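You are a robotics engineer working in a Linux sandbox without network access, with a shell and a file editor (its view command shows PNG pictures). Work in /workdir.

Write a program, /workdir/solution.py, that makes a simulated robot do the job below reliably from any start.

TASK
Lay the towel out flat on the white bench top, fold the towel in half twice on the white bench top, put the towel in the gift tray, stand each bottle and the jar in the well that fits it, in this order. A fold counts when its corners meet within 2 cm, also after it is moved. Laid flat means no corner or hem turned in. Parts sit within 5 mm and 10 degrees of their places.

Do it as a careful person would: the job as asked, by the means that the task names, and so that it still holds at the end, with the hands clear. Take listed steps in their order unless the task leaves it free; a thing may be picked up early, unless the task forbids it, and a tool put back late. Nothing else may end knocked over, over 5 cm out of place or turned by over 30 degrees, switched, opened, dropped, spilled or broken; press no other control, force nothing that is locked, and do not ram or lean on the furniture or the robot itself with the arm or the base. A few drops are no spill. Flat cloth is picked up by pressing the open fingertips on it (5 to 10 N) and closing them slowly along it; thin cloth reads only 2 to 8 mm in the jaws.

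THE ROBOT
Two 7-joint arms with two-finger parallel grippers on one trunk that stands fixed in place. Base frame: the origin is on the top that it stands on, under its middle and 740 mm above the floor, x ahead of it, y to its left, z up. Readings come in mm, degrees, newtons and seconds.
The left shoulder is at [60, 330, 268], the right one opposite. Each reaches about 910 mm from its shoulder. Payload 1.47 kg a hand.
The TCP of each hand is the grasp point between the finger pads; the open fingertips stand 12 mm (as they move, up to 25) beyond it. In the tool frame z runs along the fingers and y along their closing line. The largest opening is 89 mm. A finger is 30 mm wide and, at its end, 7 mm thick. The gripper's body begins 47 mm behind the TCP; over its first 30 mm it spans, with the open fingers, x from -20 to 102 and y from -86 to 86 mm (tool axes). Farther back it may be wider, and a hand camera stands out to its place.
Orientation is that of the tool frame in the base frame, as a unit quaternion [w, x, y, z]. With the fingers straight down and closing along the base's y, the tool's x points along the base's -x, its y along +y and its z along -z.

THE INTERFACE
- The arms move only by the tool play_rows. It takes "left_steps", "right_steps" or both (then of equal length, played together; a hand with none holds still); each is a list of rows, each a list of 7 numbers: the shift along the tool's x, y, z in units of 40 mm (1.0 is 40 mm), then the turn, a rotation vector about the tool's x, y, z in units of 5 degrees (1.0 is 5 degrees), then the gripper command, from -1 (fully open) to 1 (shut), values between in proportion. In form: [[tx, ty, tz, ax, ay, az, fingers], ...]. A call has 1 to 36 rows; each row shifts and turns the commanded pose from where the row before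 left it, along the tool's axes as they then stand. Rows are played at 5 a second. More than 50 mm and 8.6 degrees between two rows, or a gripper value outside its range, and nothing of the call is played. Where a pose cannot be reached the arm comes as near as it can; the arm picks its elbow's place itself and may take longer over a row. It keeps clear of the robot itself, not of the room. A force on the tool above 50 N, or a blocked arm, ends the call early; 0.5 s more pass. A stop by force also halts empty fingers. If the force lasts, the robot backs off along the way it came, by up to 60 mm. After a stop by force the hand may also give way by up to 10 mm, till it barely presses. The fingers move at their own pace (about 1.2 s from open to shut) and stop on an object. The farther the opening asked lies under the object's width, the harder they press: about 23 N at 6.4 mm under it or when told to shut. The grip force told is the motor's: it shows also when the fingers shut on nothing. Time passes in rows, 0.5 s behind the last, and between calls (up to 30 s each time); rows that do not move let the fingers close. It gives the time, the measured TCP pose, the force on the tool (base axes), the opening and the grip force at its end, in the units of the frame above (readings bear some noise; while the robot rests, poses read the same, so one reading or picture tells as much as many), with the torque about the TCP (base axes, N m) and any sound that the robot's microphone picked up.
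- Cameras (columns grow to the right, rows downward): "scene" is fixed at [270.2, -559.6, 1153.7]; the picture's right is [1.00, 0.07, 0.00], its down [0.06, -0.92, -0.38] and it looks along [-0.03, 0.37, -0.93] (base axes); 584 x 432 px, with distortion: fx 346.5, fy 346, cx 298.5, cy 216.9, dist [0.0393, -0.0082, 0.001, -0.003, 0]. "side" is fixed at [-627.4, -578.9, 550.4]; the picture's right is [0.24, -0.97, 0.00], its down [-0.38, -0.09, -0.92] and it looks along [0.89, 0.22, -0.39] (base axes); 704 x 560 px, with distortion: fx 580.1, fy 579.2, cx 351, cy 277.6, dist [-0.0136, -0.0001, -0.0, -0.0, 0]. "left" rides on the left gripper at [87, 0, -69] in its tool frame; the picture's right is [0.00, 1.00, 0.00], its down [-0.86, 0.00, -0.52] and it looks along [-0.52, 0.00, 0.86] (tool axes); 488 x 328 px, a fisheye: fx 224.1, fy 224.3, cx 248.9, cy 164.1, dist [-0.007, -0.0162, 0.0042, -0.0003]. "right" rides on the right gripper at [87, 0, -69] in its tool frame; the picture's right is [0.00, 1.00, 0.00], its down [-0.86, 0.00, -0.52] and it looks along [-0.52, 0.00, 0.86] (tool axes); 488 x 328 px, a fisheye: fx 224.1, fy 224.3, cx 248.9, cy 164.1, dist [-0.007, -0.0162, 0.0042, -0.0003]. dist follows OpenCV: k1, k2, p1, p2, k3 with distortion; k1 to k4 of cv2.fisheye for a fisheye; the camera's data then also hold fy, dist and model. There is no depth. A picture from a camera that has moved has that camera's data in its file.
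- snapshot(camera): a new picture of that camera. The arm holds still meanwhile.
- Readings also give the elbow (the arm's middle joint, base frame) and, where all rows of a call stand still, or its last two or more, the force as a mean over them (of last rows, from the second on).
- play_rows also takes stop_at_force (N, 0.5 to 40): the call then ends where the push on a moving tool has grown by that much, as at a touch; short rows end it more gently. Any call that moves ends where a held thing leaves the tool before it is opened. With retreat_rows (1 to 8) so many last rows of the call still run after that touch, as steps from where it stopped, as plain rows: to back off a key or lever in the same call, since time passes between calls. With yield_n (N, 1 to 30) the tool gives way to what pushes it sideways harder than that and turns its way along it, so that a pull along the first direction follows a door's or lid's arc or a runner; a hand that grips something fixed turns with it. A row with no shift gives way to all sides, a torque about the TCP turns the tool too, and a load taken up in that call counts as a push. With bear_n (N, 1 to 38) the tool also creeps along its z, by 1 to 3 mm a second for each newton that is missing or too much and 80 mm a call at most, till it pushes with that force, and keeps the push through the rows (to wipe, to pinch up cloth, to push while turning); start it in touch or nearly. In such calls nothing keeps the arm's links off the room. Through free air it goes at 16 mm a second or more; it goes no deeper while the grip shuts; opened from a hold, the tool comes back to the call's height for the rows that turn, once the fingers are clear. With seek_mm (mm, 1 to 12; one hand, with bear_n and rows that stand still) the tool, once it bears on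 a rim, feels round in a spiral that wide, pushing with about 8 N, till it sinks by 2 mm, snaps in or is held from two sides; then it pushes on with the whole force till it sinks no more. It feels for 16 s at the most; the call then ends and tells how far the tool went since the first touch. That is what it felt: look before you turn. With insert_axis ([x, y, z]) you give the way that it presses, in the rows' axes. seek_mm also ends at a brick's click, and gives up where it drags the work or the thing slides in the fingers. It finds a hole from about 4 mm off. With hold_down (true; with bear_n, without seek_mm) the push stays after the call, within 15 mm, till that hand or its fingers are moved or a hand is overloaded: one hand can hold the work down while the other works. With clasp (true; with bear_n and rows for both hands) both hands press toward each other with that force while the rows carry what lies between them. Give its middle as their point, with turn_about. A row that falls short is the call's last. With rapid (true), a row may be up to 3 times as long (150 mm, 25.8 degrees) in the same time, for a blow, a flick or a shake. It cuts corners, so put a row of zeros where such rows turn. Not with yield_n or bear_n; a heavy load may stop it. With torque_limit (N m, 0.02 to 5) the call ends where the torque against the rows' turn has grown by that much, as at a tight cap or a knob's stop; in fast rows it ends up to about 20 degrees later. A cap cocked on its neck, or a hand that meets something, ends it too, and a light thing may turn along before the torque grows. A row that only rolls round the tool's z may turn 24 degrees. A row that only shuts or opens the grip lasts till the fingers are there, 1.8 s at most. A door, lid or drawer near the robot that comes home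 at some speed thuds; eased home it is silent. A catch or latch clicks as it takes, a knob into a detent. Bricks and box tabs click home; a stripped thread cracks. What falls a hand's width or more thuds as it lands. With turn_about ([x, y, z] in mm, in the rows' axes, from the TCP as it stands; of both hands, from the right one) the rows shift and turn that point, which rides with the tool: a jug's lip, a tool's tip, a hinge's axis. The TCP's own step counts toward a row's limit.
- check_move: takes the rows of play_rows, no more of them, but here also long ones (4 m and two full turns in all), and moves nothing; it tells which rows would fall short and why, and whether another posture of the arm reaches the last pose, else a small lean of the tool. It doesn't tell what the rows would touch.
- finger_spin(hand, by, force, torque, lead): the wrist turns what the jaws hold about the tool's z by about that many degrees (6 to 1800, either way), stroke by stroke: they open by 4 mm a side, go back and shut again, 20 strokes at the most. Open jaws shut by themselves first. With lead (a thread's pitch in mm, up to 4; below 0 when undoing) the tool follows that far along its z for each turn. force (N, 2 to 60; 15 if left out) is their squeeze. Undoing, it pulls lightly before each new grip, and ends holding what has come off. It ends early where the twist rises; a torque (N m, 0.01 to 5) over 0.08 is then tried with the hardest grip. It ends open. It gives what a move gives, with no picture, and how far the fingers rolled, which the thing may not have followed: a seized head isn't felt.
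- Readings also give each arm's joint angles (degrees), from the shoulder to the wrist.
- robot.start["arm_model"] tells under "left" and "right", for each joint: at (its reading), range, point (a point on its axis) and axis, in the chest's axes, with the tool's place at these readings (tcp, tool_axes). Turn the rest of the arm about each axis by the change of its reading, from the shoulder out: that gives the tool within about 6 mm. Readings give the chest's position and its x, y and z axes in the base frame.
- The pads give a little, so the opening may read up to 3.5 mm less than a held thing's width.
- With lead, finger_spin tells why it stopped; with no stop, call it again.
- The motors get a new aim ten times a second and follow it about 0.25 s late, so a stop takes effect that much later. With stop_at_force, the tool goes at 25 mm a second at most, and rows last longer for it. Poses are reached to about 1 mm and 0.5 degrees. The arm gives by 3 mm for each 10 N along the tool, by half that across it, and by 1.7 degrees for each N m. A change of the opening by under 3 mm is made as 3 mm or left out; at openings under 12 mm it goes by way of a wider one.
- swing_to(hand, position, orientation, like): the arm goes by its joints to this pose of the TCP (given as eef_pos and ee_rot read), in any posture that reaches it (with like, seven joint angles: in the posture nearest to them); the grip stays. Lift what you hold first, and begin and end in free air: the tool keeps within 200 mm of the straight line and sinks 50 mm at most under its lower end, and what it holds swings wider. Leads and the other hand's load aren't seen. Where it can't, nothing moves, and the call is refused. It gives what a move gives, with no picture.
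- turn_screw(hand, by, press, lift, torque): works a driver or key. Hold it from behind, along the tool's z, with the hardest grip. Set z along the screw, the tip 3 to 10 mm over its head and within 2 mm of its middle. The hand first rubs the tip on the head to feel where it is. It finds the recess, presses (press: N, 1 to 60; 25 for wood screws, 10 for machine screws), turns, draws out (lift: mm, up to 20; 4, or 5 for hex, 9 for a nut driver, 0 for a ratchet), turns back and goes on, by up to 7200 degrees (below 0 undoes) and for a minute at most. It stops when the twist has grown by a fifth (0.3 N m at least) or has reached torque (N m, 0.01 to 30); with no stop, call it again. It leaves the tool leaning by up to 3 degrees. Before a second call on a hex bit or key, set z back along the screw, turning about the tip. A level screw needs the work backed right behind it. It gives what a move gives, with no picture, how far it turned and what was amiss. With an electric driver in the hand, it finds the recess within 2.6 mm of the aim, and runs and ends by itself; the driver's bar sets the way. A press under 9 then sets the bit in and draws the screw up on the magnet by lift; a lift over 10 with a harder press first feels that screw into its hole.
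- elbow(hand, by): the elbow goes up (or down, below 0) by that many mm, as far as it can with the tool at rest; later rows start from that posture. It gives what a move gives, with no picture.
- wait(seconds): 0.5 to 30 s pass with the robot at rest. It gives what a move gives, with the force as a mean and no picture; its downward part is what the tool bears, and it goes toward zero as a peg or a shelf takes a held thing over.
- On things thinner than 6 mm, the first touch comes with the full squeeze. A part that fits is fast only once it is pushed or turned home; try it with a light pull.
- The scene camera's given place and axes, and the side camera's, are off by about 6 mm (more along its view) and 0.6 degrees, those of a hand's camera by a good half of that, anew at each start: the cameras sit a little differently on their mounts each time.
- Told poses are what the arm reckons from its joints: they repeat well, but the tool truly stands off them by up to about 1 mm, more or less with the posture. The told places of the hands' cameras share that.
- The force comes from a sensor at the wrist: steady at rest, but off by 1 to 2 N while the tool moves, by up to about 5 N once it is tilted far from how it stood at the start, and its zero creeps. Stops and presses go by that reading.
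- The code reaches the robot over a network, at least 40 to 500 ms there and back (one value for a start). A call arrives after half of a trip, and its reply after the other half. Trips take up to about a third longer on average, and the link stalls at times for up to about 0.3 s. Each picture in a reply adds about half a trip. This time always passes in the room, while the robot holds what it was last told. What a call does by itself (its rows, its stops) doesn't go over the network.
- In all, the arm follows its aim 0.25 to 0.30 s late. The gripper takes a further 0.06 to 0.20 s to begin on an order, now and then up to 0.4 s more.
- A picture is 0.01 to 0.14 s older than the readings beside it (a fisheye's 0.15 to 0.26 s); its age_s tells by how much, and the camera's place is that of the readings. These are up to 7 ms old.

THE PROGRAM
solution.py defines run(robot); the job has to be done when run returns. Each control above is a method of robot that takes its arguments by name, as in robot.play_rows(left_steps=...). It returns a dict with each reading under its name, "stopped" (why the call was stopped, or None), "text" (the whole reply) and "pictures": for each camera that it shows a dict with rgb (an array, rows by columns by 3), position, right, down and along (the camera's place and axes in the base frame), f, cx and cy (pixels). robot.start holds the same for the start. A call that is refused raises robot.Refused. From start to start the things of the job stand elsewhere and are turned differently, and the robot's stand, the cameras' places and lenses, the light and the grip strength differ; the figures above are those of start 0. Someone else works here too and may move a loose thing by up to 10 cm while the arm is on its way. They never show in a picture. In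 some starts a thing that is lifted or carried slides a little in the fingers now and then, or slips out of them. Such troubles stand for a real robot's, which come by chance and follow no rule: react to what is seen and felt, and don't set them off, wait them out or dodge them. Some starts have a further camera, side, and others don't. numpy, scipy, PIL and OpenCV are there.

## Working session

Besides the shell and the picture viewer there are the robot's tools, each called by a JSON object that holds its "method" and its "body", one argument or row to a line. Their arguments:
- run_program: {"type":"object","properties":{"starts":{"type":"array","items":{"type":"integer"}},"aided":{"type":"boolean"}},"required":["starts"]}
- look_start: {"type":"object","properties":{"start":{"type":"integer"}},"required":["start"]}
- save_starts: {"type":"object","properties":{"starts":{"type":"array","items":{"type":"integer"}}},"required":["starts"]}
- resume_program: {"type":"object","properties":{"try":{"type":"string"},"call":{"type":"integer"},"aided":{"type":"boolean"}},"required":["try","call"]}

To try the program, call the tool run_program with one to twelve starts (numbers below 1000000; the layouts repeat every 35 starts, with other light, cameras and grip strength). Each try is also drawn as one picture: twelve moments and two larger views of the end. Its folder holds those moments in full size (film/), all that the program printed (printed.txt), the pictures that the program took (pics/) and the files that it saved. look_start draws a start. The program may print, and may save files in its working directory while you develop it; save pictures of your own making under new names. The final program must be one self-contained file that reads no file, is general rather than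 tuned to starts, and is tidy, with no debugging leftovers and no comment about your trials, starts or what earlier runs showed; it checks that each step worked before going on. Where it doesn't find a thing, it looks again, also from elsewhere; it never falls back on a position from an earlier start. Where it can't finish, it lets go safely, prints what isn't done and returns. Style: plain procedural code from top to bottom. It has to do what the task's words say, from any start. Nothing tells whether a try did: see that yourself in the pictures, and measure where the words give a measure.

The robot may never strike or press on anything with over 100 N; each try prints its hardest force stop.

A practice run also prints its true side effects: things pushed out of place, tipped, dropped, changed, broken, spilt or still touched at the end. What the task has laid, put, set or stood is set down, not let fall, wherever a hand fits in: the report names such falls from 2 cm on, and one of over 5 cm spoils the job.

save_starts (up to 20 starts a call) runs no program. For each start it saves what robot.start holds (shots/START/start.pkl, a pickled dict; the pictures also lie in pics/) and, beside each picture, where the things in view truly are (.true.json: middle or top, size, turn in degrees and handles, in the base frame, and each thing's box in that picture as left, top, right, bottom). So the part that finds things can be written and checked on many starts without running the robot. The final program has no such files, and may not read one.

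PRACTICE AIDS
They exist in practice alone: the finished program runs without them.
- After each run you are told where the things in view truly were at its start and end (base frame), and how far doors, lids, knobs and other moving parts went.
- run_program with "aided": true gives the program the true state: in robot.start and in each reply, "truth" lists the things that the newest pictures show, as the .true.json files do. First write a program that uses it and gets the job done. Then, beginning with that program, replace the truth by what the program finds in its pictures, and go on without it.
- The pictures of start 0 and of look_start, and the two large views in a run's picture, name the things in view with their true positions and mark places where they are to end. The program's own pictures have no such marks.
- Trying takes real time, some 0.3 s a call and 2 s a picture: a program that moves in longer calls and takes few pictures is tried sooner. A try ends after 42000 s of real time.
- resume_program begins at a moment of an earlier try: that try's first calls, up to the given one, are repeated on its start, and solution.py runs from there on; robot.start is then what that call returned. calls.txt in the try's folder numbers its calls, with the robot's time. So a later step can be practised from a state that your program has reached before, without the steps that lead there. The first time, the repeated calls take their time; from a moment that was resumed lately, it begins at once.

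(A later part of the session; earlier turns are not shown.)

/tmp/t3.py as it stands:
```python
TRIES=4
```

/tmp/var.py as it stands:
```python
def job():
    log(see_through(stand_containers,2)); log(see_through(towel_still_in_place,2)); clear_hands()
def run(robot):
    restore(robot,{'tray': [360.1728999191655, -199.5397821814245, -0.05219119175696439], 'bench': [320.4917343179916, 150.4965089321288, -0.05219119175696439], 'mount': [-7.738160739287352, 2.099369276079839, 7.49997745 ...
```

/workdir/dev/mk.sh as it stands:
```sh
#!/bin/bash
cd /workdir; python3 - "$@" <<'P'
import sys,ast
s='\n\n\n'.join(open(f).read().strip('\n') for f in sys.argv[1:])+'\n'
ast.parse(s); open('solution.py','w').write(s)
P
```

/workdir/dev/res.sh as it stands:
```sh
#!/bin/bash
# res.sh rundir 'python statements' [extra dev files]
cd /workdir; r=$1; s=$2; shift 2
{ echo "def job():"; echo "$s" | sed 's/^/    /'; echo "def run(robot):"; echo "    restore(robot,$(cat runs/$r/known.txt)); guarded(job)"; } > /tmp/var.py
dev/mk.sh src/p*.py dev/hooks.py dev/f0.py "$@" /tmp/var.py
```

```bash
cd /workdir && cut -c1-170 runs/113_*/log.txt; dev/res.sh 111_start251 'log(see_through(stand_containers,2)); log(see_through(towel_still_in_place,2)); clear_hands()' /tmp/t3.py
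```

```text
[c3 534s] tray [360.7, -201.1, 0.4] ([360.0, -201.0, 13.0], -90.0, 0)
[c6 538s] look shampoo bottle ([576.2, -285.1, 62.1], 0.0, 0, 0.0) ([576.0, -286.0, 51.0], 63.0, 0)
[c11 542s] look jar ([444.8, -243.1, -0.5], 26.0, 46, 0.0) ([443.0, -244.0, 37.0], -102.0, 46)
[c14 545s] tray [360.8, -201.1, 0.3] ([360.0, -201.0, 13.0], -90.0, 0)
[c18 550s] tray [361.0, -201.5, 0.3] ([360.0, -201.0, 13.0], -90.0, 0)
[c20 552s] parallax conditioner bottle 0.3
[c20 552s] look conditioner bottle ([498.7, -134.5, -0.2], 5.0, 0, 0.0) ([498.0, -135.0, 49.0], -63.0, 0)
[c22 555s] look jar ([443.8, -243.1, 0.0], 26.0, 46, 0.0) ([443.0, -244.0, 37.0], -102.0, 46)
[c30 568s] capd jar 20.5
[c31 569s] take jar ([453.8, -243.1, 59.9, 0.0, 15.0, 0.0], 46.0, None, 'm', 26.0, 'ahead', -10.5) r [454, -243, 80, 0] gap 45.9/22N F[0, 1, -1]
[c36 581s] ASIDE jar [331.9, -386.6, 33.0, -116.8, 65.0, 0.0] ([327.0, -397.0, 23.0], 137.0, 0)
[c40 587s] look jar ([327.5, -397.0, -0.1], 0.0, 0, 0.0) ([327.0, -397.0, 23.0], 137.0, 0)
[c42 590s] look jar ([327.6, -397.1, 0.0], 0.0, 0, 0.0) ([327.0, -397.0, 23.0], 137.0, 0)
[c51 602s] capd jar 14.0
[c52 603s] take jar ([327.6, -397.1, 49.0, -15.0, 0.0, 0.0], 46.0, 45, 'm', 15.0, 'ahead', -0.5) r [327, -397, 69, -15] gap 45.6/21N F[0, 0, -1]
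[c56 611s] capd jar 14.5
[c56 611s] well jar True [499.5, -264.5, 90.3] ([584.0, -275.0, 140.0], -73.0, 0)
[c58 614s] capd jar 13.5
[c61 622s] seat jar True r [500, -264, 54, 135] gap 61.9/0N F[0, 0, 0]
[c64 627s] tray [360.6, -201.3, 0.3] ([360.0, -202.0, 13.0], -90.0, 0)
[c66 629s] look jar ([500.8, -264.5, 0.2], 5.0, 0, 0.0) ([500.0, -264.0, 28.0], -73.0, 0)
[c68 631s] look shampoo bottle ([576.3, -285.1, 60.9], 0.0, 0, 0.0) ([576.0, -286.0, 51.0], 63.0, 0)
[c76 645s] capd shampoo bottle -5.0
[c77 646s] take shampoo bottle ([576.3, -285.1, 74.0, 60.9, 0.0, 0.0], 26.0, 0, 'm', 18.1, 'ahead', 0.8) r [576, -286, 95, 61] gap 25.2/17N F[0, 0, -1]
[c79 648s] capd shampoo bottle -5.0
[c79 648s] well shampoo bottle True [499.0, -194.6, 90.3] ([574.0, -258.0, 94.0], 92.0, 1)
[c81 651s] capd shampoo bottle -5.5
[c84 657s] seat shampoo bottle True r [499, -195, 80, 90] gap 40.8/0N F[0, 0, 0]
[c87 661s] tray [360.3, -201.5, 0.3] ([360.0, -202.0, 13.0], -90.0, 0)
[c89 664s] look shampoo bottle ([499.7, -195.4, 92.7], 5.0, 0, 0.0) ([500.0, -196.0, 56.0], 92.0, 0)
None
[c91 666s] packet True [-33.8, -1.7] [143.0, 213.2] fill 0.93 0.6 true [-32.5, -1.5] 14
None
[c95 674s] clear_hands
```

{"method": "resume_program", "body": {
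  "try": "111_start251",
  "call": 242,
  "aided": true
}}

```text
start 251: the program ran to its end; ended at 734 s after 127 calls; force stops 0; side effects: none; picture: runs/114_start251/film.png
truly, at the start (base frame, mm): towel middle [294.0, 435.0, 21.0], its own corners [[304.0, 374.0, 3.0], [376.0, 472.0, 3.0], [191.0, 531.0, 3.0], [293.0, 311.0, 19.0]], 29% lying open; white bench top top [320.0, 150.0, 0.0], turned -90.0 degrees; tray top [328.0, -200.0, 5.0], turned -90.0 degrees; round conditioner bottle middle [555.0, -405.0, 44.0], turned -63.0 degrees; small shampoo bottle middle [310.0, -354.0, 51.0], turned 33.0 degrees; small mask jar middle [55.0, -176.0, 23.0], turned 53.0 degrees; gift tray middle [360.0, -200.0, 13.0], turned -90.0 degrees
truly, at the end (base frame, mm): towel middle [326.0, -202.0, 16.0], its own corners [[432.0, -136.0, 8.0], [431.0, -139.0, 13.0], [431.0, -138.0, 19.0], [416.0, -145.0, 32.0]], 26% lying open; white bench top top [320.0, 150.0, 0.0], turned -90.0 degrees; tray top [328.0, -200.0, 5.0], turned -90.0 degrees; round conditioner bottle middle [500.0, -133.0, 49.0], turned -138.0 degrees; small shampoo bottle middle [501.0, -194.0, 56.0], turned 90.0 degrees; small mask jar middle [500.0, -263.0, 28.0], turned 47.0 degrees
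```

```bash
cd /workdir && cut -c1-170 runs/114_*/log.txt
```

```text
[c8 535s] tray [360.1, -200.0, -0.0] ([360.0, -200.0, 13.0], -90.0, 0)
[c12 540s] look shampoo bottle ([310.1, -352.9, 33.4], 0.0, 0, 0.0) ([310.0, -354.0, 51.0], 33.0, 0)
[c21 553s] look jar ([32.4, -99.1, 0.0], 0.0, 0, 0.0) ([31.0, -99.0, 23.0], 54.0, 0)
[c28 564s] tray [360.4, -199.9, 0.0] ([360.0, -200.0, 13.0], -90.0, 0)
[c32 571s] tray [360.2, -199.9, 0.0] ([360.0, -200.0, 13.0], -90.0, 0)
[c34 574s] parallax conditioner bottle 0.4
[c34 574s] look conditioner bottle ([500.2, -132.5, 0.0], 5.0, 0, 0.0) ([500.0, -133.0, 49.0], -138.0, 0)
[c40 584s] look jar ([32.4, -99.1, 0.0], 0.0, 0, 0.0) ([31.0, -99.0, 23.0], 54.0, 0)
[c50 600s] capd jar 16.5
[c51 602s] take jar ([32.4, -99.1, 49.0, -60.0, 0.0, 0.0], 46.0, 180, 'm', 4.1, 'ahead', 0.4) r [32, -99, 70, -60] gap 46.0/27N F[0, 0, 0]
   STOP [c52 602s] stopped in row 5 (right hand): the held thing left the tool; the commanded pose is now the measured one
[c55 611s] well jar False [499.9, -263.8, 90.0] ([54.0, -93.0, 23.0], 62.0, 0)
[c55 611s] seat jar False r [574, -195, 93, -90] gap 38.4/0N F[0, 0, 0]
[c66 626s] look jar ([54.7, -93.5, -0.0], 0.0, 0, 0.0) ([54.0, -93.0, 23.0], 62.0, 0)
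[c68 628s] look jar ([54.8, -93.6, 0.0], 0.0, 0, 0.0) ([54.0, -93.0, 23.0], 62.0, 0)
[c78 646s] capd jar 14.5
[c79 648s] take jar ([54.8, -93.6, 49.0, -75.0, 0.0, 0.0], 46.0, 180, 'm', 0.7, 'ahead', -0.5) r [54, -95, 69, -75] gap 46.0/26N F[0, 0, 0]
[c82 656s] capd jar 14.5
[c82 656s] well jar True [499.9, -263.8, 90.0] ([575.0, -195.0, 66.0], 47.0, 0)
[c84 659s] capd jar 14.5
[c87 666s] seat jar True r [500, -264, 54, -90] gap 61.9/0N F[0, 0, 0]
[c90 671s] tray [360.2, -199.4, -0.0] ([360.0, -200.0, 13.0], -90.0, 0)
[c92 673s] look jar ([499.7, -262.6, -0.0], 5.0, 0, 0.0) ([500.0, -263.0, 28.0], 47.0, 0)
[c94 677s] look shampoo bottle ([309.7, -353.3, 32.9], 0.0, 0, 0.0) ([310.0, -354.0, 51.0], 33.0, 0)
[c106 698s] capd shampoo bottle -6.5
[c107 699s] take shampoo bottle ([309.7, -353.3, 74.0, 32.9, 0.0, 0.0], 26.0, 0, 'm', 31.9, 'ahead', 0.3) r [310, -353, 95, 33] gap 25.1/27N F[0, 0, 0]
[c110 705s] capd shampoo bottle -6.5
[c110 705s] well shampoo bottle True [500.1, -193.8, 90.0] ([575.0, -257.0, 95.0], 90.0, 0)
[c112 708s] capd shampoo bottle -6.0
[c115 715s] seat shampoo bottle True r [500, -194, 79, 90] gap 41.4/0N F[0, 0, 0]
[c119 722s] tray [360.3, -200.1, -0.0] ([360.0, -200.0, 13.0], -90.0, 0)
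[c121 724s] look shampoo bottle ([500.6, -193.3, 91.2], 5.0, 0, 0.0) ([501.0, -194.0, 56.0], 90.0, 0)
None
[c123 727s] packet True [-35.0, -1.9] [145.6, 214.0] fill 0.90 -1.0 true [-33.9, -2.0] 18
None
[c127 734s] clear_hands
```

```bash
cd /workdir && ls src dev tools && cat dev/mk.sh && dev/mk.sh src/p*.py && wc solution.py && awk 'length>120{print FILENAME": "FNR": "length}' solution.py; python -m pyflakes solution.py 2>&1 | head; diff -r src dev/src_111 | head -400
```

```text
dev:
conly.py
drop.py
e1.py
e10.py
e11.py
e12.py
e13.py
e14.py
e15.py
e16.py
e17.py
e18.py
e19.py
e2.py
e20.py
e21.py
e22.py
e23.py
e24.py
e25.py
e26.py
e27.py
e28.py
e29.py
e3.py
e30.py
e31.py
e32.py
e33.py
e34.py
e35.py
e36.py
e37.py
e38.py
e39.py
e4.py
e40.py
e41.py
e42.py
e43.py
e5.py
e6.py
e7.py
e8.py
e9.py
f0.py
h0.py
hooks.py
lean.py
lib0.py
mk.sh
ontowel.py
p6_twohand.py
p7_old.py
res.sh
solution_110.py
solution_111.py
src_077
src_102
src_106
src_111
var.sh
vis0.py

src:
p0_head.py
p1_motion.py
p2_vision.py
p3_towel_vision.py
p4_things.py
p5_flatten.py
p6_fold.py
p7_packet.py
p8_containers.py
p9_run.py

tools:
batch.sh
brief.sh
calls.py
centre.py
centre2.py
clog.sh
common.py
cover.py
covmap.py
crop1.py
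crops.py
cv.py
elb.py
endview.py
flatc.py
flatc2.py
fuzz.py
held.py
last.sh
leanview.py
lyfp.py
lyingc.py
mkknown.py
mont.py
obsview.py
off.py
pics.py
pinchv.py
plans.py
raw.py
stag.py
stag2.py
sub.py
summ.py
summ2.py
sweep.py
sweep1.py
tilt.py
vplane.py
#!/bin/bash
cd /workdir; python3 - "$@" <<'P'
import sys,ast
s='\n\n\n'.join(open(f).read().strip('\n') for f in sys.argv[1:])+'\n'
ast.parse(s); open('solution.py','w').write(s)
P
  2030  13315 102596 solution.py
python3.13: No module named pyflakes
diff -r src/p0_head.py dev/src_111/p0_head.py
33,34c33,34
< # Shapes are (length, width, corner radius). The skirt is the cap's height and colour its colour; shade is that of
< # the body and its label; grip is the height at which the TCP takes the container.
---
> # Shapes are (length, width, corner radius). The skirt is the cap's height and colour its colour; shade weighs red,
> # green and blue so that the body stands out; grip is the height at which the TCP takes the container.
37c37
<                            "colour": "teal", "shade": "olive or teal"},
---
>                            "colour": "teal", "shade": (0.4, 0, -1.4)},
39c39
<             "colour": "teal", "shade": "cream"},
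---
>             "colour": "teal", "shade": (0, 1, 0)},
41c41
<                        "colour": "purple", "shade": "black or purple"}}
---
>                        "colour": "purple", "shade": (-1, 0, 0)}}
diff -r src/p1_motion.py dev/src_111/p1_motion.py
101,102c101
<     before_mast = np.maximum(balls[..., 0] - np.where(balls[..., 2] < 150, 80, 35), 0)
<     margins = [np.hypot(before_mast, balls[..., 1]) - 33 - radii, wall_distance(balls) - radii,
---
>     margins = [np.hypot(balls[..., 0], balls[..., 1]) - 70 - radii, wall_distance(balls) - radii,
diff -r src/p4_things.py dev/src_111/p4_things.py
6,11c6,7
<     amount = {"wood": 6 * np.minimum(red - green, green - blue),
<               "teal": 4.5 * (np.minimum(green, blue) - red),
<               "purple": 6 * np.minimum(blue - red, 3 * (red - green)),
<               "cream": 12 * np.minimum(red - blue, green - 0.85 * red),
<               "olive or teal": 4 * (2 * green - red - blue) / (green + 0.1),
<               "black or purple": np.maximum(2 - 5 * red, 5 * (blue - np.maximum(red, green)))}[colour]
---
>     amount = {"wood": 6 * np.minimum(red - green, green - blue), "teal": 4.5 * (np.minimum(green, blue) - red),
>               "purple": 6 * np.minimum(blue - red, 3 * (red - green))}[colour]
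116,117c112
<     kind = CONTAINERS[name]
<     mm, least = (2.0, 0.38) if half < 250 else (4.0, 0.28)
---
>     kind, mm = CONTAINERS[name], 2.0 if half < 250 else 4.0
119,120c114,115
<     caps, bodies = cap_colour(pic, name, points, z), sample(pic, np.minimum(tint(pic, kind["shade"]), 1), points, z)
<     length, best = kind["height"] - kind["skirt"], (least, None, 0)
---
>     caps, bodies = cap_colour(pic, name, points, z), sample(pic, balanced(pic) @ np.float32(kind["shade"]), points, z)
>     length, best = kind["height"] - kind["skirt"], (0.28, None, 0)
128,136d122
< 
< 
< def tilted_jar_in(pic, cap):
<     """The frame, pointing to the cap, of a jar under the camera whose body shows beside its cap's top, or None."""
<     points, z = grid(cap, 45, 1), TRAY_FLOOR + CONTAINERS["jar"]["height"]
<     body = median_filter(sample(pic, tint(pic, "cream"), points, z), 7) > 0.6
<     if body.sum() < 250 or cap_colour(pic, "jar", grid(cap, 14, 2), z).mean() < 0.6:
<         return None
<     return np.array([*(0.6 * cap[:2] + 0.4 * points[body].mean(0)), heading(cap[:2] - points[body].mean(0))])
diff -r src/p8_containers.py dev/src_111/p8_containers.py
31c31
<     """A container's state, or None: its frame, the height it rests on, its width and tilt if it lies, or its lean."""
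---
>     """A container's frame, the height of what it rests on, its width if it lies and its lean if it leans, or None."""
36,39d35
<     cap = cap_in(pic, name, near, 30, TRAY_FLOOR, rough=True)
<     frame = tilted_jar_in(pic, cap) if name == "jar" and cap is not None else None
<     if frame is not None:
<         return leaning(name, cap) or {"frame": frame, "floor": floors[0], "lying": 46, "tilt": 50}
41,43c37,40
<     if width:
<         return {"frame": frame, "floor": floors[0], "lying": width, "tilt": 90}
<     return None if cap is None else leaning(name, cap)
---
>     cap = cap_in(pic, name, near, 30, TRAY_FLOOR, rough=True)
>     tilted = None if cap is None else leaning(name, cap)
>     wedged = tilted and CONTAINERS[name]["height"] <= CONTAINERS[name]["body"][0]
>     return {"frame": frame, "floor": floors[0], "lying": width} if width and not wedged else tilted
112d108
< LANE = 145.0            # how far from the tray's middle line containers are carried past it
196,199c192
<     """Plans that stand a lying container up or, where there is no room for that, lay it down on the free bench.
< 
<     A round one in the bay rolls down beside the towel, where only upright fingers get deep enough.
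<     """
---
>     """Plans that stand a lying container up or, where there is no room for that, lay it down on the free bench."""
202,203c195
<     sunk = is_round(name) and found["tilt"] == 90 and len(floors_under(name, frame)) > 1
<     hands = [(0, 0), (180, 0)] if sunk else [(0, RIGHTING[0]), *itertools.product((0, 180), (0, 15, -15))]
---
>     hands = [(0, RIGHTING[0]), *itertools.product((0, 180), (0, 15, -15))]
206,209c198,201
<             righting = turn == 0 and pitch + found["tilt"] <= RIGHTING[1]
<             point, z = to_base(frame, off + 10 * righting, 0), 0.88 * found["floor"] + height - 4 * sunk
<             grip = pose(point, z, unwound("right", point, frame[2] + turn), pitch)
<             spare = pose(spot, kind["height"] / 2 + off + 10, spot[2], pitch + found["tilt"]) if righting \
---
>             righting = pitch == RIGHTING[0]
>             point = to_base(frame, off + 10 * righting, 0)
>             grip = pose(point, 0.88 * found["floor"] + height, unwound("right", point, frame[2] + turn), pitch)
>             spare = pose(spot, kind["height"] / 2 + off + 10, spot[2], RIGHTING[1]) if righting \
308,315c300,302
<     tray, start = known["tray"], pose_of("right")
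<     along, across = to_frame(tray, start)
<     if along < -TRAY_SHAPE[0] / 2 and abs(across) < LANE:
<         beside = pose(to_base(tray, -140, LANE * np.sign(across - to_frame(tray, SHOULDER["right"])[1])), *start[2:])
<         start = beside if way_margin({"right": [start, off_the_column(beside)]}) > 0 else start
<     start = off_the_column(start)
<     along, across = to_frame(tray, start)
<     corner = pose(to_base(tray, WELLS_ALONG + 70, LANE * np.sign(across)), *goal[2:])
---
>     start = off_the_column(pose_of("right"))
>     along, across = to_frame(known["tray"], start)
>     corner = pose(to_base(known["tray"], WELLS_ALONG + 70, 145 * np.sign(across)), *goal[2:])
```

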